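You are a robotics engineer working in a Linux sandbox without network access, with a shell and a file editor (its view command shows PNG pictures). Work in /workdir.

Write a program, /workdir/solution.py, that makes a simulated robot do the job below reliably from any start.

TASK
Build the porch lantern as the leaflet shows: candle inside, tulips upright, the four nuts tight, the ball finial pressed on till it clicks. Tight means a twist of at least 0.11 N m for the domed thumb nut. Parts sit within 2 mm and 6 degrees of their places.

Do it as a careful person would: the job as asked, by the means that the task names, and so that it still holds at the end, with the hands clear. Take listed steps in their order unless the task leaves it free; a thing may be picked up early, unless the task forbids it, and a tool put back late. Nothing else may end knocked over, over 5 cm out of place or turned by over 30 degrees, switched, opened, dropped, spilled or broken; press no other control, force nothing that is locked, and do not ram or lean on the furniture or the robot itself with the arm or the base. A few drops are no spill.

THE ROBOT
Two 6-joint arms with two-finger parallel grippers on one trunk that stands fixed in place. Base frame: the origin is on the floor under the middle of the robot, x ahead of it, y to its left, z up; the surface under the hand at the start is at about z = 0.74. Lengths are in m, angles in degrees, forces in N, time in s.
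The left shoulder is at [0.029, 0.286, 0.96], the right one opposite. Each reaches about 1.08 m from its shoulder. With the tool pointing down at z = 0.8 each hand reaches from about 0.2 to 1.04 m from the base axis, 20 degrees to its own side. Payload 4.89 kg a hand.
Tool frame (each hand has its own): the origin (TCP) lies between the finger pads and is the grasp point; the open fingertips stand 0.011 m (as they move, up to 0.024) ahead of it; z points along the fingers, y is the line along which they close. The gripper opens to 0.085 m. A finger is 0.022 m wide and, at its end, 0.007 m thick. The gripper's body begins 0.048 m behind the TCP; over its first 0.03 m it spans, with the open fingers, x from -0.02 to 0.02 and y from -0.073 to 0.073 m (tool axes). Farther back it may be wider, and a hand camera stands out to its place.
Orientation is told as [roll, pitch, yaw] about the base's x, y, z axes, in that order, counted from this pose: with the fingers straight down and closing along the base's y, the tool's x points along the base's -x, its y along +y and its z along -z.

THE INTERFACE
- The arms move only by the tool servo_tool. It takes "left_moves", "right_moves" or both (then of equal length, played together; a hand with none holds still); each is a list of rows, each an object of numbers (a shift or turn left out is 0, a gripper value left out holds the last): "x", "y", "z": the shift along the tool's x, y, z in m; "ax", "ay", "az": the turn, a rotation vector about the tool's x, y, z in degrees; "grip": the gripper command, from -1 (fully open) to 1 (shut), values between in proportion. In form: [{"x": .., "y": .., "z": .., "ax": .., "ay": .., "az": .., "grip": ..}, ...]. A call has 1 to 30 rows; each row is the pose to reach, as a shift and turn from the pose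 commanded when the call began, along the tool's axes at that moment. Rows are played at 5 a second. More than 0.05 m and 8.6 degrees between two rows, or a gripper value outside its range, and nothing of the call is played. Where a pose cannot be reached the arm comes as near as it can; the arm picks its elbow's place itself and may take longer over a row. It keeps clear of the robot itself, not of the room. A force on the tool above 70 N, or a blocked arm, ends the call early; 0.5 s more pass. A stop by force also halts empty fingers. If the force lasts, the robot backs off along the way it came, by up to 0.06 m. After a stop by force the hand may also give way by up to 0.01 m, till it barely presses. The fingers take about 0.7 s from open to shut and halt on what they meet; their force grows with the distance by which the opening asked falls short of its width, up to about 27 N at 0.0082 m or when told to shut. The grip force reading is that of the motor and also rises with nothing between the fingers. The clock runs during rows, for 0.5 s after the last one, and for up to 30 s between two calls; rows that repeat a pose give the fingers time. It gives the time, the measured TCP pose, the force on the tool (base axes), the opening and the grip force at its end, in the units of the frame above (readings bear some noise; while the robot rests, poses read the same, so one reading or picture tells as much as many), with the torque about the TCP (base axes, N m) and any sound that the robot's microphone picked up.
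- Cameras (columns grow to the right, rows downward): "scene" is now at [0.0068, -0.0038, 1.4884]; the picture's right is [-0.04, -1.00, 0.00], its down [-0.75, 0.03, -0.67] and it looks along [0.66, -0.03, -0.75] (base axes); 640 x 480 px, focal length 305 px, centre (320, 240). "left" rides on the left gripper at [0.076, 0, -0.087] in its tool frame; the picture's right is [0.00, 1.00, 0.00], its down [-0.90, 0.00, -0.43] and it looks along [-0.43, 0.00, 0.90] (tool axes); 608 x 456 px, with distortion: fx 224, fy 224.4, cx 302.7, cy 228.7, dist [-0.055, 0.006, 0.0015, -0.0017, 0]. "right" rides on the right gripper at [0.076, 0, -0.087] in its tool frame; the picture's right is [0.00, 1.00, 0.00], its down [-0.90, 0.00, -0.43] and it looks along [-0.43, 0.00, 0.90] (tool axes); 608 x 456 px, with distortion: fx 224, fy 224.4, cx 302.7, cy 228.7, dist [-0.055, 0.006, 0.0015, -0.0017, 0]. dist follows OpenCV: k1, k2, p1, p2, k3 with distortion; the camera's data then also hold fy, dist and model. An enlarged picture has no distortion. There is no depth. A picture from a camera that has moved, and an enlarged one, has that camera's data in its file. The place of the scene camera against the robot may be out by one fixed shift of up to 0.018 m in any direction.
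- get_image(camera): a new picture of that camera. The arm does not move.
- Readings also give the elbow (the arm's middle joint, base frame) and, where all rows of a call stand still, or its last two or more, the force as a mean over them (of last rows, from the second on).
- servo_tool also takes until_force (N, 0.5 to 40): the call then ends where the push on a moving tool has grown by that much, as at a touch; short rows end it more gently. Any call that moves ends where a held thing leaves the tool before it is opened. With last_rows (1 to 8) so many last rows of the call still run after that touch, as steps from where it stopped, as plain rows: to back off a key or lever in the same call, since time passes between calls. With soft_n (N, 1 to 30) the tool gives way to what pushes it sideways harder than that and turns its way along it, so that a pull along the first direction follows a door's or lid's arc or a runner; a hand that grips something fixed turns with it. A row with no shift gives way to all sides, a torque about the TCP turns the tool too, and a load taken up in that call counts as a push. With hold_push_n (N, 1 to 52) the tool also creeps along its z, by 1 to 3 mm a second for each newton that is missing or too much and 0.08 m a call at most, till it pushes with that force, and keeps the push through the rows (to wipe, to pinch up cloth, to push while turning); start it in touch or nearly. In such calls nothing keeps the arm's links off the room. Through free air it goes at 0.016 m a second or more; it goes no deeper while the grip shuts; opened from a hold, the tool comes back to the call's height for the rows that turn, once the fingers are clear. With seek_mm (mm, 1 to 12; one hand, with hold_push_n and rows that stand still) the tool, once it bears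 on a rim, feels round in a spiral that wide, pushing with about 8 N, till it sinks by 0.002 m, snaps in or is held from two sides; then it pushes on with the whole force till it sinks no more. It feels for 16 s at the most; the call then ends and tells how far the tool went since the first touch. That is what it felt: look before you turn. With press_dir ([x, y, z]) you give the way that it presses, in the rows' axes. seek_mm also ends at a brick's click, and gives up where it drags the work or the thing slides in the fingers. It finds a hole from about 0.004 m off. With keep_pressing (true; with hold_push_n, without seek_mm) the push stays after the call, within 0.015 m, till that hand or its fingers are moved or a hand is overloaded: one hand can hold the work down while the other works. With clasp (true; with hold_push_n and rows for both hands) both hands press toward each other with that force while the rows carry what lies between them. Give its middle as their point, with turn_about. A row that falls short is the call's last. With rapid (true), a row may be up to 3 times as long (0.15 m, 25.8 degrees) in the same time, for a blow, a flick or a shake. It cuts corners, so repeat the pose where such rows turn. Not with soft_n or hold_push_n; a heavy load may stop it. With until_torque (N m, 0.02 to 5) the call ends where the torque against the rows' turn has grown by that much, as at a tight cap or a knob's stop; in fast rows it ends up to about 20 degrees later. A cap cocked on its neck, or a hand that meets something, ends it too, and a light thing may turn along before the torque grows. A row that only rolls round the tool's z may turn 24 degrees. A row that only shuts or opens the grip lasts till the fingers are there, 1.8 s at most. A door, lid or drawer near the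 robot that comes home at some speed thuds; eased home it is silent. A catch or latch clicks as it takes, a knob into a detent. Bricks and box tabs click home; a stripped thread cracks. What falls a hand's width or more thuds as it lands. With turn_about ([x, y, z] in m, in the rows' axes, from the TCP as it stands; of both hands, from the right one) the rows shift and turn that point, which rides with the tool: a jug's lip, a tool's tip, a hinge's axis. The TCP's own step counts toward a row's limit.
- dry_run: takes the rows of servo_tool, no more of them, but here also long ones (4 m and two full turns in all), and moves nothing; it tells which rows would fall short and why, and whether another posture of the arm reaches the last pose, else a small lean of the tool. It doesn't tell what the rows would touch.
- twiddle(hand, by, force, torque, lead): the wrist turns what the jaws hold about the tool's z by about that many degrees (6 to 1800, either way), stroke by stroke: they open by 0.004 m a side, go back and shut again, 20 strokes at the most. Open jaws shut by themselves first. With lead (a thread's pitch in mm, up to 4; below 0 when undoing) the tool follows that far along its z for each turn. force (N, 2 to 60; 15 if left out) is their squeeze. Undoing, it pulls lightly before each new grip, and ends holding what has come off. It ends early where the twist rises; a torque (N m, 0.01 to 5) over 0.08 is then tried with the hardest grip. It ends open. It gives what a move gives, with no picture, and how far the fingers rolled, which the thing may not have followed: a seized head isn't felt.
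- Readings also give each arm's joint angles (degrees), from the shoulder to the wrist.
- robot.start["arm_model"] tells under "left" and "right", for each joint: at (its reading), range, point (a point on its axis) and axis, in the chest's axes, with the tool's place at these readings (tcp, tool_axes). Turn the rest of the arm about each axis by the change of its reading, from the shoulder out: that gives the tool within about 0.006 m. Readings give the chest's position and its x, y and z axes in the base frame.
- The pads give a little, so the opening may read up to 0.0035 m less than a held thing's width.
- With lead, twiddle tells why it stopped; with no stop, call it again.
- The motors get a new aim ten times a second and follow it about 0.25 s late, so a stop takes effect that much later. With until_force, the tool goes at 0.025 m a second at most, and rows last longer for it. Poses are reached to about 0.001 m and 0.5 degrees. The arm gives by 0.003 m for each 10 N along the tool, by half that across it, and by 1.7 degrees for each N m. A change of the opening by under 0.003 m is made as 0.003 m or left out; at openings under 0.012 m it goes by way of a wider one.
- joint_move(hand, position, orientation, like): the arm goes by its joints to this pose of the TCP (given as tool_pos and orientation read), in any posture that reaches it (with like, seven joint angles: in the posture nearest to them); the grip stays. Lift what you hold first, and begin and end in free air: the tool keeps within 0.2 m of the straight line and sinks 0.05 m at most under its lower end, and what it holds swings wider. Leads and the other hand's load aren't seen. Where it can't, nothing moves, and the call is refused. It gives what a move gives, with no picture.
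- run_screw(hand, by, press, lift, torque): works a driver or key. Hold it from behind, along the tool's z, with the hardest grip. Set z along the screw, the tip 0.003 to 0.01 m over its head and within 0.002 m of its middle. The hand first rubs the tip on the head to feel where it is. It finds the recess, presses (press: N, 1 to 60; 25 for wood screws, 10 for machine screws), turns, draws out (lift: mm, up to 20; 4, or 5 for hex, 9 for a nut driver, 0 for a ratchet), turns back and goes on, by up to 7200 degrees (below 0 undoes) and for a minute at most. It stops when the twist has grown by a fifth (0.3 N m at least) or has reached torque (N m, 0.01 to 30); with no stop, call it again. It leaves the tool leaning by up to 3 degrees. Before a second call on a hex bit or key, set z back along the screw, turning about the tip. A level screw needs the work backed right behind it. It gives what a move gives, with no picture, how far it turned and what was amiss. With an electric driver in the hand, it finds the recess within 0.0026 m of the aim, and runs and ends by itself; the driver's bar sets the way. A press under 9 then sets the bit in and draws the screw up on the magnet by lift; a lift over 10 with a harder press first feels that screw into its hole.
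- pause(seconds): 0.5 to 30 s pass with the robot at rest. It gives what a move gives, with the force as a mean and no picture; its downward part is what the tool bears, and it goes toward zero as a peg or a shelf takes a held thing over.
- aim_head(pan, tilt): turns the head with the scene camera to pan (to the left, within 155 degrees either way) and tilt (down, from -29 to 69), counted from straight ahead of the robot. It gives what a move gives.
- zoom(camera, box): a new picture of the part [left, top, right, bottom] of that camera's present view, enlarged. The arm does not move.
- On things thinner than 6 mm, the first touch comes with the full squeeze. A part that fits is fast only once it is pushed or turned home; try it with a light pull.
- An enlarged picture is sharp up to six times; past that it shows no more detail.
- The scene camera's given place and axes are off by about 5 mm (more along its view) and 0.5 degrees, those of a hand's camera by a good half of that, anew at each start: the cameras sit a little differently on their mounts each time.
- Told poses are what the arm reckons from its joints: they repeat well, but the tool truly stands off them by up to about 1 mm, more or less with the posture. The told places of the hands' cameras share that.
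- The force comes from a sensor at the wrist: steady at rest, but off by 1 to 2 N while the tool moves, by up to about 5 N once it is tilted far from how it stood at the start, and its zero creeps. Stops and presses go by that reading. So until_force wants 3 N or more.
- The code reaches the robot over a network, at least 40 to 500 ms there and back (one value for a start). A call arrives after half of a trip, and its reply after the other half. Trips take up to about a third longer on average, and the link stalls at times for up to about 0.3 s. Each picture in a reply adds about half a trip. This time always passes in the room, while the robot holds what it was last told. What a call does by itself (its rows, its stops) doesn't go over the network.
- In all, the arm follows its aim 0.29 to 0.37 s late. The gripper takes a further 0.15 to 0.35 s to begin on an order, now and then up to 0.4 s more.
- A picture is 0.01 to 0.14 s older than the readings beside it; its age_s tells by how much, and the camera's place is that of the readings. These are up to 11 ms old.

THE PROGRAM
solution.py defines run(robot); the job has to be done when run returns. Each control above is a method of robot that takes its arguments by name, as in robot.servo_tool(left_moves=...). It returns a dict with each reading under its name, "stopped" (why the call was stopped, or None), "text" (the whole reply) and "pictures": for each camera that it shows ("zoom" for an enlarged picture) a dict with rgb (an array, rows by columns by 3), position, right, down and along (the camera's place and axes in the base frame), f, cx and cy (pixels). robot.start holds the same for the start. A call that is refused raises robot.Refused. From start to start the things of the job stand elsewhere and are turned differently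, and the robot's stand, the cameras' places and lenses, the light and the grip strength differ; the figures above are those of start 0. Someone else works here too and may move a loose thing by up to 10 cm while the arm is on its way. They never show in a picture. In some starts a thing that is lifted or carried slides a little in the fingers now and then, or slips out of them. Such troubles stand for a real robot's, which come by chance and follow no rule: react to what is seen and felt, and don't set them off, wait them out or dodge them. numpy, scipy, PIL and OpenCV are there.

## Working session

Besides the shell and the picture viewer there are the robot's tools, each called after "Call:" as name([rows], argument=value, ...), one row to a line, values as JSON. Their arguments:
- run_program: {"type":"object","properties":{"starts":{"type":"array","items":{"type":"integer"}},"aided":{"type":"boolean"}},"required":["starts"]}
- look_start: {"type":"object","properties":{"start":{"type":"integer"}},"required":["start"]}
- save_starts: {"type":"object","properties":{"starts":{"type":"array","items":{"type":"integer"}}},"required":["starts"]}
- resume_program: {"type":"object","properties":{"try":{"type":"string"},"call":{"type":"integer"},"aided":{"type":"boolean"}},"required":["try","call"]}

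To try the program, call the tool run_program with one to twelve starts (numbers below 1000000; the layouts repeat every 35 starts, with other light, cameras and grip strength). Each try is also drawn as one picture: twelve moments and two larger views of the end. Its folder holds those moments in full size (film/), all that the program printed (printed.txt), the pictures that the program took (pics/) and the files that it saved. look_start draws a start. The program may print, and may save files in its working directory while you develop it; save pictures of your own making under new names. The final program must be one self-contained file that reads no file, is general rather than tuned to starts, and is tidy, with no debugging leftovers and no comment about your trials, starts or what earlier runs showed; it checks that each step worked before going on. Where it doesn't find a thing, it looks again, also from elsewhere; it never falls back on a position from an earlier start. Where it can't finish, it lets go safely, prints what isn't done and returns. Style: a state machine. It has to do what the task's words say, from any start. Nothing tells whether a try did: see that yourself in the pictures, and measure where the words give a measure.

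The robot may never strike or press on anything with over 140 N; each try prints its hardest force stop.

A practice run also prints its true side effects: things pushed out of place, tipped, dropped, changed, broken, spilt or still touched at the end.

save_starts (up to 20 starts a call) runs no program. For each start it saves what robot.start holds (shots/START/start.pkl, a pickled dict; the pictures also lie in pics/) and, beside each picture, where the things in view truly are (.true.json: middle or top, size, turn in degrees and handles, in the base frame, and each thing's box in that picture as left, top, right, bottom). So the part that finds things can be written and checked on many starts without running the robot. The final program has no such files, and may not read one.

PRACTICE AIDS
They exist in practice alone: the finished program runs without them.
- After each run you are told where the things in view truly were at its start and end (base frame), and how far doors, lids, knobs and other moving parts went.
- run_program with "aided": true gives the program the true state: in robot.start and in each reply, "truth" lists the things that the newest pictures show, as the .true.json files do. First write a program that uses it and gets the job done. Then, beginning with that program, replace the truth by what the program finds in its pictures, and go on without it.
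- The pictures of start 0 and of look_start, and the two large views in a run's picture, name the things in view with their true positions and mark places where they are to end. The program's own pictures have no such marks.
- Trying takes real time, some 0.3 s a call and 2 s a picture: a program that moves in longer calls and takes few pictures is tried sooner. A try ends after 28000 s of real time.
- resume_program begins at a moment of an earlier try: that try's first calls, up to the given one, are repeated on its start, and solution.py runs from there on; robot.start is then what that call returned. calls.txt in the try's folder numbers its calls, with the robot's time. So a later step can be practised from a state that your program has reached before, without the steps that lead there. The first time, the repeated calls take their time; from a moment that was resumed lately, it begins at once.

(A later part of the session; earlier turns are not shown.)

```bash
cd /workdir; cat src/g_plan.py
```

```text
# ---------------------------------------------------------------- grips and places

SEAT = PLATE - RECESS
POST_TOP = SEAT + POST_LENGTH
DECK = POST_TOP + FRAME_THICKNESS
BACK = 50.0         # the last, straight stretch of the way to a part
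POKE_GAP = 18.0     # from a part to the middle of the fingers that come down to push it


@dataclass(eq=False)
class Slot:
    shape: Shape
    T: np.ndarray       # the part's seat in the base's frame
    entry: float        # how far over its seat the part first meets the lantern
    sunk: float = 2.5   # a part that gets down to this height has found its place


def leaflet_order():
    """The steps of the leaflet; each is a list of places that may be filled in any order."""
    all_round = lambda shape, T, *depths: [Slot(shape, level(0, 0, 0, 90 * k) @ T, *depths) for k in range(4)]
    return [[Slot(HOLDER, level(0, 0, SEAT), RECESS, 1.6)],
            [Slot(CANDLE, level(0, 0, SEAT + 2.8), 15)],
            all_round(POST, level(50, 50, SEAT), ROD_TOP - SEAT, 1.6),
            all_round(PANEL, level(0, 50, PLATE), POST_TOP - PLATE, 7.0),
            [Slot(FRAME, level(0, 0, POST_TOP), ROD_TOP - POST_TOP)],
            all_round(NUT, level(50, 50, DECK), ROD_TOP - DECK, 7.5),
            [Slot(ROOF, level(0, 0, DECK - 8), 8, 3.5)],
            [Slot(FINIAL, level(0, 0, DECK - 8 + 53.2), 9.0, 7.0)]]


@dataclass
class Hold:
    """Where the fingers take a kind of part."""
    width: float
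    gape: float         # the opening on the way in and out
    height: float       # where the fingers' middle line crosses the part's axis
    depth: float        # how far the fingertips reach past that point
    least_depth: float
    leans: tuple = (0, 15, 30)      # of the fingers to the part's axis, for fitting it; above 0 the camera is low
    aside: tuple = (0,)


HOLDS = {HOLDER: Hold(43.8, 60, 14, 8, 2), CANDLE: Hold(38, 54, 36, 14, 3, (0, 15)),
         POST: Hold(22.2, 36, 104, 20, 1.5, (0, 15, 30, -15, -30)),
         PANEL: Hold(5.2, 20, 100, 20, 8, (0, 15, 30, 45, -15, -30)),
         FRAME: Hold(35, 50, 10, 16, 5, (0,), (49.5, -49.5)), NUT: Hold(16.2, 27, 10, 7, 0.5, (0,)),
         ROOF: Hold(17.9, 32, 50, 9, 4), FINIAL: Hold(21, 32, 18.5, 9, 3.5)}


@dataclass
class Grip:
    T: np.ndarray       # the tool's pose in the part's frame
    width: float        # 0 if the fingers stay shut, to push the part
    gape: float


def grips(thing, floor, *leans):
    """Ways to take a part as it rests, with the fingertips just off the floor."""
    hold, round_grip = HOLDS[thing.shape], thing.shape.spin == 0 or thing.shape is ROOF
    any_side = thing.head_down or (round_grip and thing.tilt < 45)
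    spins = range(0, 360, 15 if any_side else 180 if thing.shape is PANEL else 90)
    out = []
    for lean, spin, aside in itertools.product(leans, spins, hold.aside):
        axes = upright(spin) @ turn(Y, -lean)
        across, closing, along = (thing.T[:3, :3] @ axes)[2]
        if along > -0.35 or abs(closing) > 0.45:
            continue
        height, cosine, sine = hold.height, np.cos(np.radians(lean)), abs(np.sin(np.radians(lean)))
        for _ in range(2):
            centre = turn(Z, spin) @ (0, aside, height)
            room = apply(thing.T, centre)[2] - floor - 1.0 - 11 * abs(across) - (hold.width / 2 + 7) * abs(closing)
            depth = min(hold.depth - (11 * sine if thing.shape is ROOF else 0), room / -along)
            if abs(lean) < 75 and thing.shape is not FRAME:
                height = max(hold.height, 1.0 + depth * cosine + 11 * sine)
        if depth >= hold.least_depth:
            out.append(Grip(pose(centre + (depth - fingertip(hold.width)) * axes[:, 2], axes), hold.width, hold.gape))
    return out


def end_grips(thing, floor):
    """Ways to take a small lying part by its two ends."""
    out, length = [], 2 * thing.shape.middle[2]
    ways = ((0, 0), (20, 0), (-20, 0), (38, 0), (-38, 0), (0, 6), (0, -6))
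    for (lean, aside), side in itertools.product(ways, (-90, 90)):
        axes = upright(thing.heading + side) @ turn(Y, -lean)
        depth = (thing.middle[2] - floor - 1.0 - 11 * abs(axes[2, 0])) / -axes[2, 2]
        T = pose(thing.middle + axes @ (aside, 0, depth - fingertip(length)), axes)
        if depth >= 2.0:
            out.append(Grip(inverse(thing.T) @ T, length, length + 13))
    return out


def nips(thing, floor):
    """Ways to catch a small part with the very ends of the fingers: too weak to carry it, enough to draw it."""
    out, hold, lying = [], HOLDS[thing.shape], 45 < thing.tilt < 135
    by_ends, by_sides = (thing.middle, 2 * thing.shape.middle[2]), (apply(thing.T, hold.height * Z), hold.width)
    for side, lean in itertools.product(range(0, 360, 90 if lying else 30), (0, 18, -18, 33, -33)):
        point, width = by_ends if lying and side % 180 else by_sides
        axes = upright(thing.heading + side) @ turn(Y, lean)
        corner = axes @ (-9.5 * np.sign(round(axes[2, 0], 3)), 0, fingertip(width))
        height = floor + 1.0 + 1.5 * abs(axes[2, 0])
        if height < point[2]:
            out.append(Grip(inverse(thing.T) @ pose((*point[:2], height) - corner, axes), width, width + 11))
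    return out


def pokes(thing, floor, way):
    """Ways to set the shut fingers down behind a small part, to push it along a way."""
    out, heading = [], math.degrees(math.atan2(way[1], way[0]))
    behind = thing.middle - (POKE_GAP + ((thing.middle - apply(thing.T, thing.shape.corners)) @ way).max()) * way
    for yaw, lean, aside in itertools.product((0, 90, 180, 270), (0, 25, -25, 40, -40), (0, 4, -4)):
        axes = turn(way, lean) @ upright(heading + yaw)
        lowest = floor + 1.5 + 11 * abs(axes[2, 0]) + 7.5 * abs(axes[2, 1])
        for height in (lowest, thing.middle[2] + 3.5)[:1 if lean else 2]:
            tip = np.r_[(behind + aside * cross(Z, way))[:2], height]
            if lowest <= height < thing.middle[2] + 4:
                out.append(Grip(inverse(thing.T) @ pose(tip - fingertip(0) * axes[:, 2], axes), 0, 0))
    return out


def spun(shape, T, step=15):
    """All the poses that put a part in the same place."""
    return [T @ level(0, 0, 0, spin) for spin in range(0, 360, shape.spin or step)]


@dataclass
class Plan:
    arm: Arm
    thing: Thing
    grip: Grip
    goal: np.ndarray        # the part's pose when it is let go
    slot: Slot = None       # None if the part is only moved, to be taken anew
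    worth: float = 0.0
    drawn: bool = False     # whether it stays just over the bench all the way


class Planner:
    """Chooses the arm, the grip and the way to put a part, so that nothing is touched."""

    def __init__(self, station, thing, things=None):
        self.station, self.bench, self.thing, self.hold = station, station.bench, thing, HOLDS[thing.shape]
        things, room = things or self.bench.things(thing), self.bench.room()
        self.things, self.room = Bodies(things), Bodies(room)
        self.all = {station.other(idle): Bodies(things + room + idle.parts(idle.home)) for idle in station.arms}

    def ease(self, arm, grip, part, back=0.0):
        """How well a hand keeps clear at the part, on its way there and while it lifts the part; None if it doesn't."""
        T, bottom = part @ grip.T, Thing(self.thing.shape, part).bottom
        hand = lambda P, sweep=None: Bodies(arm.hand(P, grip.gape), sweep)
        if hand(T).clearance(self.room, 0.3, 0.3) < 0.3 or hand(T).clearance(self.things, 1.0, 1.0) < 1.0:
            return None
        rise, raised = max(self.bench.skyline() + 16 - bottom, 30) * Z, shifted(T, 6 * Z)
        space = hand(raised, rise).clearance(self.things, 10.0, 2.0)
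        if back and T[2, 2] > -0.999:
            space = hand(raised, -back * T[:3, 2]).clearance(self.things, space, 2.0)
            space = hand(moved(T, z=-back), rise).clearance(self.things, space, 2.0)
        if space < 2.0:
            return None
        for P in [T, shifted(T, rise), shifted(T, 0.35 * rise)] + [moved(T, z=-back)] * bool(back):
            links = arm.links(P)
            if links is None or arm.shuns(P) or Bodies(links + [(WRIST, P)]).clearance(self.all[arm], 16, 16) < 16:
                return None
        roll, reach = abs(arm.chain.solve(T)[0][5]), norm((T[:3, 3] - arm.chain.points[0])[:2])
        across = max(0.0, arm.sign * (self.bench.mat[1, 3] - T[1, 3]))
        return space - roll / 120 - reach / 200 - across / 50

    def takes(self, arms, ways, *leans, at=None):
        """Those of the ways to grip the part that are clear, with their worth, the best first."""
        thing, out, top = self.thing if at is None else Thing(self.thing.shape, at), [], self.bench.mat[2, 3]
        for floor in sorted(set(self.bench.floor(thing.middle + circle(25, 0, count=8)))) + [top + PLATE + 1]:
            if floor <= top or (not out and (thing.bottom > top + 14 or 10 < thing.tilt < 87)):
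                for arm, grip in itertools.product(arms, ways(thing, floor, *leans)):
                    ease = self.ease(arm, grip, thing.T, BACK)
                    if ease is not None:
                        out.append((ease + (top - floor) / 8, arm, grip))
        return sorted(out, key=lambda take: -take[0])

    def puts(self, arm, grip, goals):
        """The part's goal poses that are clear for a grip, with their worth, the best first."""
        eases = [(self.ease(arm, grip, goal), goal) for goal in goals]
        return sorted((put for put in eases if put[0] is not None), key=lambda put: -put[0])

    def fitting(self, arms, slot, ways=grips, at=None):
        """A plan that takes the part straight to its slot."""
        if at is None and self.thing.tilt > 40:
            return None
        best = None
        for lean in self.hold.leans:
            plans = []
            for ease, arm, grip in self.takes(arms, ways, lean, at=at):
                if len(plans) < 8 and (slot.shape.spin or all(plan.arm is not arm for plan in plans)):
                    for more, goal in self.puts(arm, grip, spun(slot.shape, self.bench.base @ slot.T))[:1]:
                        plans.append(Plan(arm, self.thing, grip, goal, slot, ease + more - abs(lean) / 3))
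            best = max(filter(None, plans + [best]), key=lambda plan: plan.worth, default=None)
            if best and best.worth > 5:
                break
        return best

    def raising_leans(self):
        """The leans with which a lying part can be stood up, the best first."""
        return (-65, -72) if self.thing.shape is ROOF else (-55, -62, 40, -48, -68, 33)

    def setting_down(self, arm, grip, tilt, slot=None):
        """A pose on a free spot of the mat in which a held part can be left, and taken again for its next move."""
        shape, arms, makeshift = self.thing.shape, self.station.arms, None
        fingertips = Bodies([(fingers(round(grip.gape)), resting(shape, tilt, 0) @ grip.T)]).low[:, 2].min()
        lift = np.clip(1 - fingertips, 0, 5) if tilt and shape in SMALL else 0.0
        next_lean = tilt if shape is FINIAL and tilt > 100 else self.raising_leans()[0] if tilt else 0
        for spot in self.bench.free_spots(self.thing, tilt):
            rests = [shifted(resting(shape, tilt, heading, lift=lift), spot) for heading in range(0, 360, 30)]
            for ease, goal in self.puts(arm, grip, rests):
                again = self.takes(arms, grips, next_lean, at=goal)
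                if again and again[0][0] > 0:
                    if tilt or slot is None or self.fitting(arms, slot, at=goal):
                        return ease, goal
                    makeshift = makeshift or (ease, goal)
                    break
        return makeshift

    def moves(self):
        """The leans with which the part may be taken to be moved, each with the tilt that it is then left in."""
        if self.thing.tilt < 40:
            return [((0, 15, -15, 30, -30), 0.0)]
        lying = LYING.get(self.thing.shape, 90.0)
        moves = [((lean,), 0.0) for lean in self.raising_leans()]
        moves += [((lean, -lean), lying) for lean in (90, 75, 105, 120, 135)]
        moves += [((lean, -lean), lean - 45) for lean in (150, 165, 180) if self.thing.head_down]
        return moves + [((), lying)] * (self.thing.shape in SMALL)

    def is_shut_in(self):
        return not any(self.takes(self.station.arms, grips, *leans) for leans, _ in self.moves())

    def staging(self, arms, slot):
        """A plan that stands the part up on a free spot or, where it is too cramped for that, moves it there."""
        for rank, (leans, tilt) in enumerate(self.moves()):
            for ease, arm, grip in self.takes(arms, grips if leans else end_grips, *leans)[:4]:
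                put = self.setting_down(arm, grip, tilt, slot)
                if put:
                    return Plan(arm, self.thing, grip, put[1], None, ease + put[0] - 100 - 3 * rank)
        return None

    def escapes(self, distances):
        """Shifts along the bench that bring a small part to where there is more room, the best first."""
        thing, bench = self.thing, self.bench
        ways = np.concatenate([circle(1, 0) @ bench.mat[:3, :3].T, circle(1, 0, count=4) @ bench.base[:3, :3].T])
        shifts = np.concatenate([distance * ways for distance in distances])
        shifts = shifts[np.argsort(-bench.room_at(thing.middle + shifts, thing))]
        body = lambda sweep: Bodies([(thing.shape.solids, thing.T)], sweep).clearance(self.things, 1.0)
        return [shift for shift in shifts if thing.shape in SMALL and body(shift) > body(None) - 1][:20]

    def can_slide(self, arm, grip, start, shift):
        """Whether the hand keeps clear while it takes the part along the bench."""
        hand = Bodies(arm.hand(start @ grip.T, grip.width), shift)
        return hand.clearance(self.things, 0.5) >= 0.5 and hand.clearance(self.room, 0.2) >= 0.2 \
            and bool(self.puts(arm, grip, [shifted(start, shift)]))

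    def drawing(self, arms):
        """A plan that draws a small part away from whatever keeps the fingers from getting round it."""
        thing, floor = self.thing, self.bench.floor
        takes = self.takes(arms, nips) if thing.shape in SMALL else []
        for shift, (ease, arm, grip) in itertools.product(self.escapes((20, 35, 55)), takes):
            start = shifted(thing.T, (floor(thing.middle + shift) - floor(thing.middle)) * Z)
            if start[2, 3] >= thing.T[2, 3] and self.can_slide(arm, grip, start, shift):
                return Plan(arm, thing, grip, shifted(start, shift), None, ease - 200, True)
        return None

    def pushing(self, arms):
        """A plan that pushes a small part out of a place where it can't even be drawn from."""
        thing, floor = self.thing, self.bench.floor
        for shift in self.escapes((45, 70, 95)):
            inland = apply(inverse(self.bench.mat), thing.middle + shift)[0] > -MAT_HALF[0] + 30 or shift[0] > 0
            if inland and floor(thing.middle + shift) == floor(thing.middle):
                for ease, arm, grip in self.takes(arms, pokes, unit(shift)):
                    if self.can_slide(arm, grip, thing.T, shift):
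                        return Plan(arm, thing, grip, shifted(thing.T, shift), None, ease - 300, True)
        return None

    def plan(self, arms, slot=None):
        plan = (slot and self.fitting(arms, slot)) or self.staging(arms, slot)
        if plan is None and self.thing.shape is POST and self.thing.tilt > 60:
            self.thing.T = end_over_end(POST, self.thing.T)
            plan = self.staging(arms, slot)
        return plan or self.drawing(arms) or self.pushing(arms)
```

```bash
cd /workdir; sed -n 1,260p src/h_job.py
```

```text
# ---------------------------------------------------------------- the job

TOUCH, FIRM = 4.0, 10.0     # N
PRESS = 32.0                # N, the most that the finial is pressed with
PITCH = 0.8                 # of the rods' thread
TIGHT, SNUG, AMPLE = 0.11, 0.13, 0.15       # N m: the twist that a nut needs, the one aimed at, and the most tried
SETBACKS = 12               # that are put up with for one place of the lantern
FEELERS = np.array([(0, 0), (0, 0), (1, 0), (-1, 0), (0, 1), (0, -1), (1.8, 0), (-1.8, 0)])     # in the tool's x, y


class Job:
    """The state machine. Each state is a method that returns the next one, or None at the end."""

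    def __init__(self, robot):
        self.station = Station(robot)
        self.bench = self.station.bench
        self.steps = leaflet_order()
        self.slot = self.plan = None
        self.views = []         # close pictures of the part that is about to be taken
        self.approaches = 0     # times that it lay otherwise than the fingers had come for it
        self.clearings = 0      # times that a part was moved away from the lantern before its turn
        self.setbacks = 0       # troubles since a part was last fitted
        self.misses = 0         # times that the held part has missed its place
        self.hunts = 0          # searches since a part was last lost or fitted
        self.proud = 0.0        # how far over its seat the part at hand was last seen
        self.fast = False       # whether the nut at hand is tight, or the finial has clicked

    def advance(self, state):
        try:
            return state()
        except (Trouble, ArithmeticError, LookupError, ValueError, cv2.error) as trouble:
            log(f"{state.__name__}: {trouble}")
            note("" if isinstance(trouble, Trouble) else "EXCEPTION " + traceback.format_exc())
            self.setbacks += 1
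            if state in (self.abort, self.finish):
                return self.report
            return self.abort if self.setbacks > SETBACKS + 3 else self.recover

    @property
    def arm(self):
        return self.plan.arm

    @property
    def held(self):
        """The part in the hand, where it is now."""
        return Thing(self.arm.held.shape, self.arm.T @ self.arm.held.T)

    def survey(self):
        self.station.find_mat()
        self.station.survey()
        return self.choose

    def choose(self):
        """Picks the next place to fill, and a part that is handy for it and least needed for the others."""
        self.steps = [step for step in self.steps if step]
        if not self.steps or self.setbacks > SETBACKS:
            return self.finish
        self.slot = max(self.steps[0], key=lambda slot: (self.bench.base @ slot.T)[0, 3])
        things = [thing for thing in self.bench.loose if thing.shape is self.slot.shape]
        if self.bench.lost or not things:
            return self.hunt
        if self.clearing():
            return self.locate
        arms, planners = self.station.arms, [Planner(self.station, thing) for thing in things]
        plans = list(filter(None, (planner.plan(arms, self.slot) for planner in planners)))
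        if not plans:
            self.station.unbar()
            self.bench.lose(things[0])
            self.plan = None
            raise Trouble(f"no way to take a {self.slot.shape.name}")
        uses = {planner.thing: sum(bool(planner.fitting(arms, slot)) for slot in self.steps[0] if slot is not self.slot)
                for planner in planners}
        self.plan, self.misses = max(plans, key=lambda plan: plan.worth - 10 * uses[plan.thing]), 0
        return self.locate

    def clearing(self):
        """Plans to move a small part that the lantern would shut in as it grows; tells whether there is one."""
        station, bench = self.station, self.bench
        for thing in bench.near_lantern() if self.slot.shape not in SMALL and self.clearings < 8 else ():
            if Planner(station, thing, bench.foreseen()).is_shut_in():
                self.plan = Planner(station, thing).plan(station.arms)
                if self.plan:
                    self.clearings += 1
                    return True
        return False

    def hunt(self):
        """Looks for missing parts: round where they were last seen, and then all over the bench."""
        station, bench = self.station, self.bench
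        if bench.lost:
            spot = bench.lost.pop().middle * (1, 1, 0) + bench.mat[2, 3] * Z
            views = station.overviews(spot, 190, (0, 110 * np.sign(spot[1] - bench.base[1, 3])))
            places = lambda shape: bench.around(spot, 150, step_for(shape))
        else:
            self.hunts += 1
            if self.hunts > 4:
                return self.finish
            yaw = (0, 100, -100, 50)[self.hunts - 1]
            views = [view for x, y in itertools.product((-90, 90), (-330, -110, 110, 330))
                     for view in station.overviews(apply(bench.mat, (x, y, 0)), 170, (yaw,))]
            places = lambda shape: bench.everywhere(step_for(shape), 120)
        bench.verify(views)
        for shape in KIT:
            bench.search(views, shape, places(shape), True, PLAUSIBLE if shape in SMALL or self.hunts > 2 else SURE)
        bench.lost = [thing for thing in bench.lost if bench.missing(thing.shape)]
        return self.choose

    def locate(self):
        """Measures the part from above, with the hand that is to take it."""
        station, arm, thing = self.station, self.station.employ(self.arm), self.plan.thing
        yaw = yaw_of(thing.T @ self.plan.grip.T) + 180 - yaw_of(self.bench.mat)
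        self.views, self.approaches = station.peer(arm, thing, yaw), 0
        if self.views:
            station.measure(self.views, thing)
        return self.approach

    def approach(self):
        """Brings the fingers just before the part and measures it again; if it lies otherwise, they come anew."""
        station, arm, thing = self.station, self.arm, self.plan.thing
        plan = Planner(station, thing).plan([arm], self.slot if self.slot.shape is thing.shape else None)
        if plan is None:
            raise Trouble(f"no way to take the {thing.shape.name}")
        self.plan, planned, take = plan, thing.T, thing.T @ plan.grip.T
        note("plan", "fit" if plan.slot else "stage", desc(plan.grip.T), desc(take), plan.worth)
        arm.set_opening(plan.grip.gape)
        station.travel(arm, moved(take, z=-BACK))
        self.views = station.measure(self.views[-2:] + [arm.look(around(thing, 10))], thing)
        if not thing.shape.spin:
            thing.T = pose(thing.T[:3, 3], swing(planned[:3, 2], thing.T[:3, 2]) @ planned[:3, :3])
        distance, angle = gap(take, thing.T @ plan.grip.T)
        if distance < 5 and angle < 12:
            return self.grasp
        self.approaches += 1
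        if self.approaches == 3:
            raise Trouble(f"the {thing.shape.name} keeps shifting")
        return self.approach

    def grasp(self):
        arm, thing, grip = self.arm, self.plan.thing, self.plan.grip
        take = thing.T @ grip.T
        arm.settle(moved(take, z=-BACK), 0.8)
        near = moved(take, z=-4)
        touched = arm.play(arm.line(near, 4.5) + arm.line(take, 1.5, near) + [take], until_force=TOUCH)
        note("met" if touched else "free", desc(inverse(take) @ arm.T))
        if touched and gap(arm.T, take)[0] > 2.5:
            arm.barred.append(take)
            raise Trouble(f"the fingers met something on the way to the {thing.shape.name}")
        if not grip.width:
            return self.push
        arm.shut_on(grip.width)
        note("grasp", arm.read("grip_force"), arm.opening, grip.width, arm.force, desc(inverse(take) @ arm.T))
        self.take_over()
        return self.draw if self.plan.drawn else self.lift

    def take_over(self):
        """Makes sure that the fingers hold the part, and counts it as held from now on."""
        arm, thing = self.arm, self.plan.thing
        if not self.gripping():
            raise Trouble(f"the fingers missed the {thing.shape.name}")
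        self.bench.loose.remove(thing)
        arm.taken = inverse(arm.T) @ thing.T
        arm.held = Thing(thing.shape, arm.taken)

    def draw(self):
        """Draws the gripped part along the bench, to where there is more room round it."""
        shift = (self.plan.goal - self.held.T)[:3, 3]
        self.arm.go(shifted(self.arm.T, (shift[2] + 1) * Z), 4)
        self.arm.go(shifted(self.arm.T, shift * (1, 1, 0)), 4)
        return self.leave

    def push(self):
        """Pushes the part along the bench with the shut fingers, and then looks where it has rolled."""
        arm, thing = self.arm, self.plan.thing
        arm.play(arm.line(shifted(arm.T, (self.plan.goal - thing.T)[:3, 3] * (1, 1, 0)), 4), until_force=TOUCH)
        arm.rise(50)
        thing.T = self.plan.goal
        self.bench.lose(thing)
        self.setbacks += 1
        return self.choose

    def lift(self):
        self.arm.go(shifted(self.arm.T, 30 * Z), 10)
        self.station.measure_held(self.arm)
        if self.has_slid():
            return self.put_back
        return self.carry if self.plan.slot else self.set_down

    def put_back(self):
        """Lowers a part that has slid far down in the fingers to where it was, to take it anew."""
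        arm, was = self.arm, self.plan.thing.T
        drop = self.held.T[2, 3] - was[2, 3]
        arm.play(arm.line(shifted(arm.T, -(drop + 5) * Z), 1.2), until_force=TOUCH)
        if self.held.T[2, 3] > was[2, 3] + 12:
            arm.go(shifted(arm.T, 20 * Z), 10)
            return self.carry if self.plan.slot else self.set_down
        self.plan.goal = was
        return self.leave

    def gripping(self):
        return -3.5 < self.arm.opening - self.plan.grip.width < 2.5

    def has_slid(self):
        """Whether the part has slid or swung so far in the fingers that it is worth taking it anew."""
        distance, angle = gap(inverse(self.arm.taken), self.plan.grip.T)
        return (distance > 8 or angle * self.arm.held.shape.radius > 160) and self.setbacks < SETBACKS / 2

    def planner(self):
        """A planner for the part in the hand, and the grip that it now has."""
        grip = self.plan.grip
        return Planner(self.station, self.held), Grip(inverse(self.arm.held.T), grip.width, grip.gape)

    def carry(self):
        (planner, grip), slot = self.planner(), self.slot
        puts = planner.puts(self.arm, grip, spun(slot.shape, self.bench.base @ slot.T))
        if not puts:
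            raise Trouble(f"no way to put the {slot.shape.name}")
        self.plan.goal = inverse(self.bench.base) @ puts[0][1]
        clear = self.bench.skyline() - (self.bench.base @ slot.T)[2, 3]
        if not self.station.try_travel(self.arm, self.over_seat(clear + 28)):
            self.station.travel(self.arm, self.over_seat(clear + 15))
        return self.align

    def over_seat(self, height):
        """The tool pose that has the held part at a height over its seat."""
        feeler = self.arm.T[:3, :2] @ FEELERS[self.misses % len(FEELERS)] * (1, 1, 0)
        return shifted(self.bench.base @ self.plan.goal, height * Z + feeler) @ inverse(self.arm.held.T)

    def height(self):
        return float(self.held.T[2, 3] - (self.bench.base @ self.slot.T)[2, 3])

    def align(self):
        """Looks at the part and its place together, until the part hangs right over it."""
        arm, slot = self.arm, self.slot
        for _ in range(5):
            self.station.measure_both(arm, slot.T[:3, 3] + slot.entry * Z)
            if slot.shape is PANEL and self.has_slid():
                return self.set_aside
            goal, over = self.over_seat(slot.entry + 5), self.height() - slot.entry
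            aside, angle = norm((self.held.T - goal @ arm.held.T)[:2, 3]), gap(arm.T, goal)[1]
            note("align", aside, angle, over)
            if over > 50:
                arm.settle(self.over_seat(self.height()), 1.5)
                arm.go(self.over_seat(slot.entry + 25), 12)
                continue
            if over < 3:
                arm.go(shifted(arm.T, (6 - over) * Z))
            arm.settle(goal, 0.4)
            if aside < 2.5 and angle < 1.5:
                return self.insert
        raise Trouble(f"the {slot.shape.name} could not be lined up")

    def lower(self, force, *stretches):
        """Lowers the held part through (height over its seat, step) till it meets a force; tells whether it did."""
        poses, start = [], self.arm.T
        for height, step in stretches:
            if self.over_seat(height)[2, 3] < start[2, 3]:
                poses += self.arm.line(self.over_seat(height), step, start)
                start = poses[-1]
        stop = self.arm.play(poses + [start], until_force=force)
        note("lower", bool(stop), round(self.height(), 2), self.arm.force, self.arm.read("torque"))
```

```bash
cd /workdir; sed -n 260,520p src/h_job.py
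```

```text
        note("lower", bool(stop), round(self.height(), 2), self.arm.force, self.arm.read("torque"))
        return bool(stop)

    def insert(self):
        """Feels the part into its place; if it lands on a rim, it goes up again to be lined up anew."""
        slot = self.slot
        self.arm.heard, self.fast, engaged = "", False, slot.entry - 12
        if engaged > 6:
            if not self.lower(TOUCH, (engaged, 1.6)) or self.height() < engaged + 6:
                for _ in range(3):
                    if self.height() > slot.sunk and self.gripping():
                        self.lower(FIRM, (5, 5.0), (-4, 1.5))
        elif self.lower(TOUCH, (-4, 1.2)) and slot.shape is NUT and slot.sunk < self.height() < slot.entry - 0.5:
            self.lower(FIRM, (-4, 1.2))
        if not self.gripping():
            return self.release
        if self.height() > slot.sunk:
            return self.missed
        return {NUT: self.run_down, FINIAL: self.press}.get(slot.shape, self.release)

    def missed(self):
        arm, slot = self.arm, self.slot
        self.misses += 1
        if self.misses % len(FEELERS) == 0:
            raise Trouble(f"the {slot.shape.name} sticks {self.height():.1f} mm over its seat")
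        arm.go(shifted(arm.T, (slot.entry + 8 - self.height()) * Z), 8)
        return self.align

    def twist(self, angle, torque, lead=0.0):
        """Turns the nut between the fingers, and tells whether it has stood the torque."""
        reply = self.arm.call("twiddle", hand=self.arm.side, by=angle, force=27, torque=torque, lead=lead)
        note("twiddle", angle, torque, reply["fingers rolled"], reply["strokes"], reply["stopped"])
        return "torque asked" in (reply["stopped"] or "")

    def run_down(self):
        """Runs the nut down its rod, until it bears on the frame."""
        self.arm.held = None
        for _ in range(4):
            if self.twist(1800, SNUG, PITCH):
                break
        return self.release

    def tighten(self):
        """Turns the nut on until the wrist feels that it is tight."""
        self.straddle(0.0)
        felt = 0.0
        for angle in (30, 90, 270, 720):
            if felt < SNUG:
                self.twist(angle, AMPLE)
                felt = max(felt, self.strain())
        log(f"the nut stands {felt:.2f} N m")
        self.fast = felt >= TIGHT
        self.setbacks += not self.fast
        return self.release

    def strain(self):
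        """Turns the nut in small steps with the hardest grip, and tells the greatest twist felt."""
        arm, felt = self.arm, []
        start, idle = arm.T, arm.read("torque")[2]
        arm.shut_on(self.plan.grip.width)
        for angle in range(3, 31, 3):
            arm.play([start @ level(0, 0, 0, angle)] * 2)
            felt.append(arm.read("torque")[2])
            if felt[-1] - idle > AMPLE:
                break
        note("strain", arm.read("grip_force"), idle, np.array(felt))
        arm.set_opening(self.plan.grip.gape)
        note("unloaded", arm.read("torque")[2])
        return max(felt) - (idle + arm.read("torque")[2]) / 2

    def ease_off(self):
        """Turns a nut that has stuck high on its rod back a little, to run it down anew."""
        self.setbacks += 1
        self.straddle(self.proud)
        self.twist(-200, 2 * AMPLE, -PITCH)
        return self.run_down

    def straddle(self, height):
        """Brings the open fingers round the nut on its rod, closing across the lantern's diagonal if they can."""
        arm, seat = self.arm, shifted(self.bench.base @ self.slot.T, height * Z)
        grip = grips(Thing(NUT, seat), seat[2, 3], 0)[0].T
        takes = [seat @ level(0, 0, 0, yaw) @ grip for yaw in (45, 225, 135, 315)]
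        for take in sorted(takes[:2], key=lambda T: gap(T, arm.T)[1]) + takes[2:]:
            solved = arm.chain.solve(take)
            if solved and abs(solved[0][5]) < 135 and self.station.try_travel(arm, shifted(take, 33 * Z)):
                self.station.find_lantern(arm, self.slot)
                take = shifted(take, (self.bench.base @ self.slot.T - seat)[:3, 3] * (1, 1, 0))
                arm.settle(shifted(take, 20 * Z), 0.4)
                if not arm.play(arm.line(take, 3.0) + [take], until_force=TOUCH):
                    return
        raise Trouble("no way to get round the nut")

    def press(self):
        """Pushes the finial on, as far as the fingers' hold on it allows."""
        self.lower(PRESS, (-6, 0.6))
        self.fast = self.arm.clicked
        return self.release

    def push_home(self):
        """Presses on the finial with the shut fingers till it clicks."""
        arm, seat = self.arm, self.bench.base @ self.slot.T
        crown = Thing(FINIAL, seat).top
        axes = swing(arm.T[:3, 2], -Z) @ arm.T[:3, :3]
        at = lambda height: pose((*seat[:2, 3], crown + fingertip(0) + height), axes)
        arm.set_opening(0)
        self.station.travel(arm, at(22))
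        arm.settle(at(14), 0.6)
        pressed = arm.play(arm.line(at(-14), 1.0), until_force=PRESS)
        note("push", pressed, arm.heard, arm.T[2, 3] - at(0)[2, 3])
        self.fast = arm.clicked or bool(pressed)
        self.setbacks += not self.fast
        arm.go(at(25), 8)
        return self.release

    def let_go(self):
        arm = self.arm
        arm.set_opening(self.plan.grip.gape)
        arm.held = None
        arm.rise(50)

    def release(self):
        self.let_go()
        return self.check

    def check(self):
        """Looks whether the part sits in its place; if it doesn't, it is taken anew."""
        bench, slot, shape = self.bench, self.slot, self.slot.shape
        best = self.station.measure_fitted(self.arm, slot)
        off = inverse(bench.base @ slot.T) @ best.T
        self.proud, in_line = off[2, 3], norm(off[:2, 3]) < 3.0 and angle_between(off[:3, 2], Z) < 5
        if best.merit < 0.3:
            bench.lose(Thing(shape, bench.base @ slot.T))
            raise Trouble(f"the {shape.name} is not in its place")
        if shape in SMALL and in_line and self.proud < slot.sunk and not self.fast:
            if self.setbacks > SETBACKS:
                return self.finish
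            return self.push_home if shape is FINIAL else self.tighten if self.proud < 2.0 else self.ease_off
        if not in_line or self.proud > 3.5:
            bench.add(shape, best.T)
            raise Trouble(f"the {shape.name} does not sit right")
        bench.fitted.append(Thing(shape, slot.T))
        self.steps[0].remove(slot)
        self.setbacks = self.hunts = 0
        self.station.unbar()
        log(f"fitted a {shape.name}")
        return self.choose

    def set_down(self):
        """Leaves the held part on a free spot of the mat, to be taken anew."""
        arm, goal = self.arm, self.plan.goal
        above = lambda height: shifted(goal, height * Z) @ inverse(arm.held.T)
        self.station.travel(arm, above(25))
        self.station.measure_held(arm)
        arm.go(above(6), 8)
        arm.play(arm.line(above(-12), 0.8), until_force=3.0)
        note("down", self.held.bottom - self.bench.mat[2, 3], arm.force)
        return self.leave

    def leave(self):
        shape = self.arm.held.shape
        self.plan.thing = self.bench.add(shape, unspun(shape, self.plan.goal))
        self.setbacks += 0.5
        if shape is PANEL and self.setbacks < SETBACKS:
            return self.regrip
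        self.let_go()
        return self.choose

    def regrip(self):
        """Takes a standing panel anew without letting it topple: the fingers part a little and slide along it."""
        arm, thing = self.arm, self.plan.thing
        same_side = lambda *how: [grip for grip in grips(*how) if (thing.T @ grip.T)[:3, 1] @ arm.T[:3, 1] > 0]
        self.plan = Planner(self.station, thing).fitting([arm], self.slot, same_side) or self.plan
        arm.set_opening(13)
        arm.held = None
        arm.go(thing.T @ self.plan.grip.T, 6)
        arm.shut_on(self.plan.grip.width)
        self.station.measure([arm.look(around(thing, 14))], thing)
        thing.T = shifted(thing.T, (self.bench.floor(thing.middle) - thing.bottom) * Z)
        self.take_over()
        return self.lift

    def recover(self):
        """Brings the working hand up and clear, and looks at what has become of things."""
        station, bench = self.station, self.bench
        if not bench.surveyed:
            return self.survey
        if self.plan is None:
            return self.choose
        arm, spot = self.arm, self.plan.thing.middle
        if arm.held and self.gripping():
            again = self.plan.slot and int(self.setbacks) % 2 and self.setbacks <= SETBACKS
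            return self.retry if again else self.set_aside
        if arm.held:
            spot = self.held.middle
            bench.lose(self.held)
            arm.held = None
        elif self.setbacks > 2:
            arm.barred.append(self.plan.thing.T @ self.plan.grip.T)
        if arm.T[2, 3] < bench.skyline() + 40:
            arm.set_opening(max(arm.opening, self.plan.grip.gape))
            arm.play(arm.line(shifted(arm.T, (bench.skyline() + 45 - arm.T[2, 3]) * Z), 12))
        self.plan = None
        if not bench.lost:
            bench.verify(station.overviews(spot * (1, 1, 0) + bench.mat[2, 3] * Z, 190, (0,)))
        return self.choose

    def raise_load(self):
        self.arm.go(shifted(self.arm.T, max(self.bench.skyline() + 30 - self.held.bottom, 5) * Z), 8)

    def retry(self):
        """Looks round, and goes on with the part that is still in the hand."""
        self.raise_load()
        view = self.arm.look(apply(self.bench.base, rectangle(200, 200, 0)))
        view.blockers.append((self.arm.held.shape.solids, self.held.T, 2.0))
        self.bench.verify([view])
        return self.carry

    def set_aside(self):
        """Finds a spot for the part that is still in the hand."""
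        self.raise_load()
        (planner, grip), shape = self.planner(), self.arm.held.shape
        put = planner.setting_down(self.arm, grip, 0.0) or planner.setting_down(self.arm, grip, LYING.get(shape, 90.0))
        if put is None:
            raise Trouble(f"no room to set the {shape.name} down")
        self.plan.goal, self.plan.slot = put[1], None
        return self.set_down

    def abort(self):
        """Lowers whatever is still in a hand till it rests on something, and lets it go."""
        for arm in self.station.arms:
            if arm.held:
                drop = Thing(arm.held.shape, arm.T @ arm.held.T).bottom - self.bench.mat[2, 3] + MAT_THICKNESS
                arm.play(arm.line(shifted(arm.T, -drop * Z), 4.0), until_force=TOUCH)
                self.let_go()
        return self.finish

    def finish(self):
        for arm in self.station.arms if self.bench.mat is not None else ():
            self.station.park(arm)
        return self.report

    def report(self):
        undone = [slot.shape.name for step in self.steps for slot in step]
        log("not done: " + ", ".join(undone) if undone else "the lantern is built")


def run(robot):
    job = Job(robot)
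    state = job.survey
    while state:
        state = job.advance(state)
```

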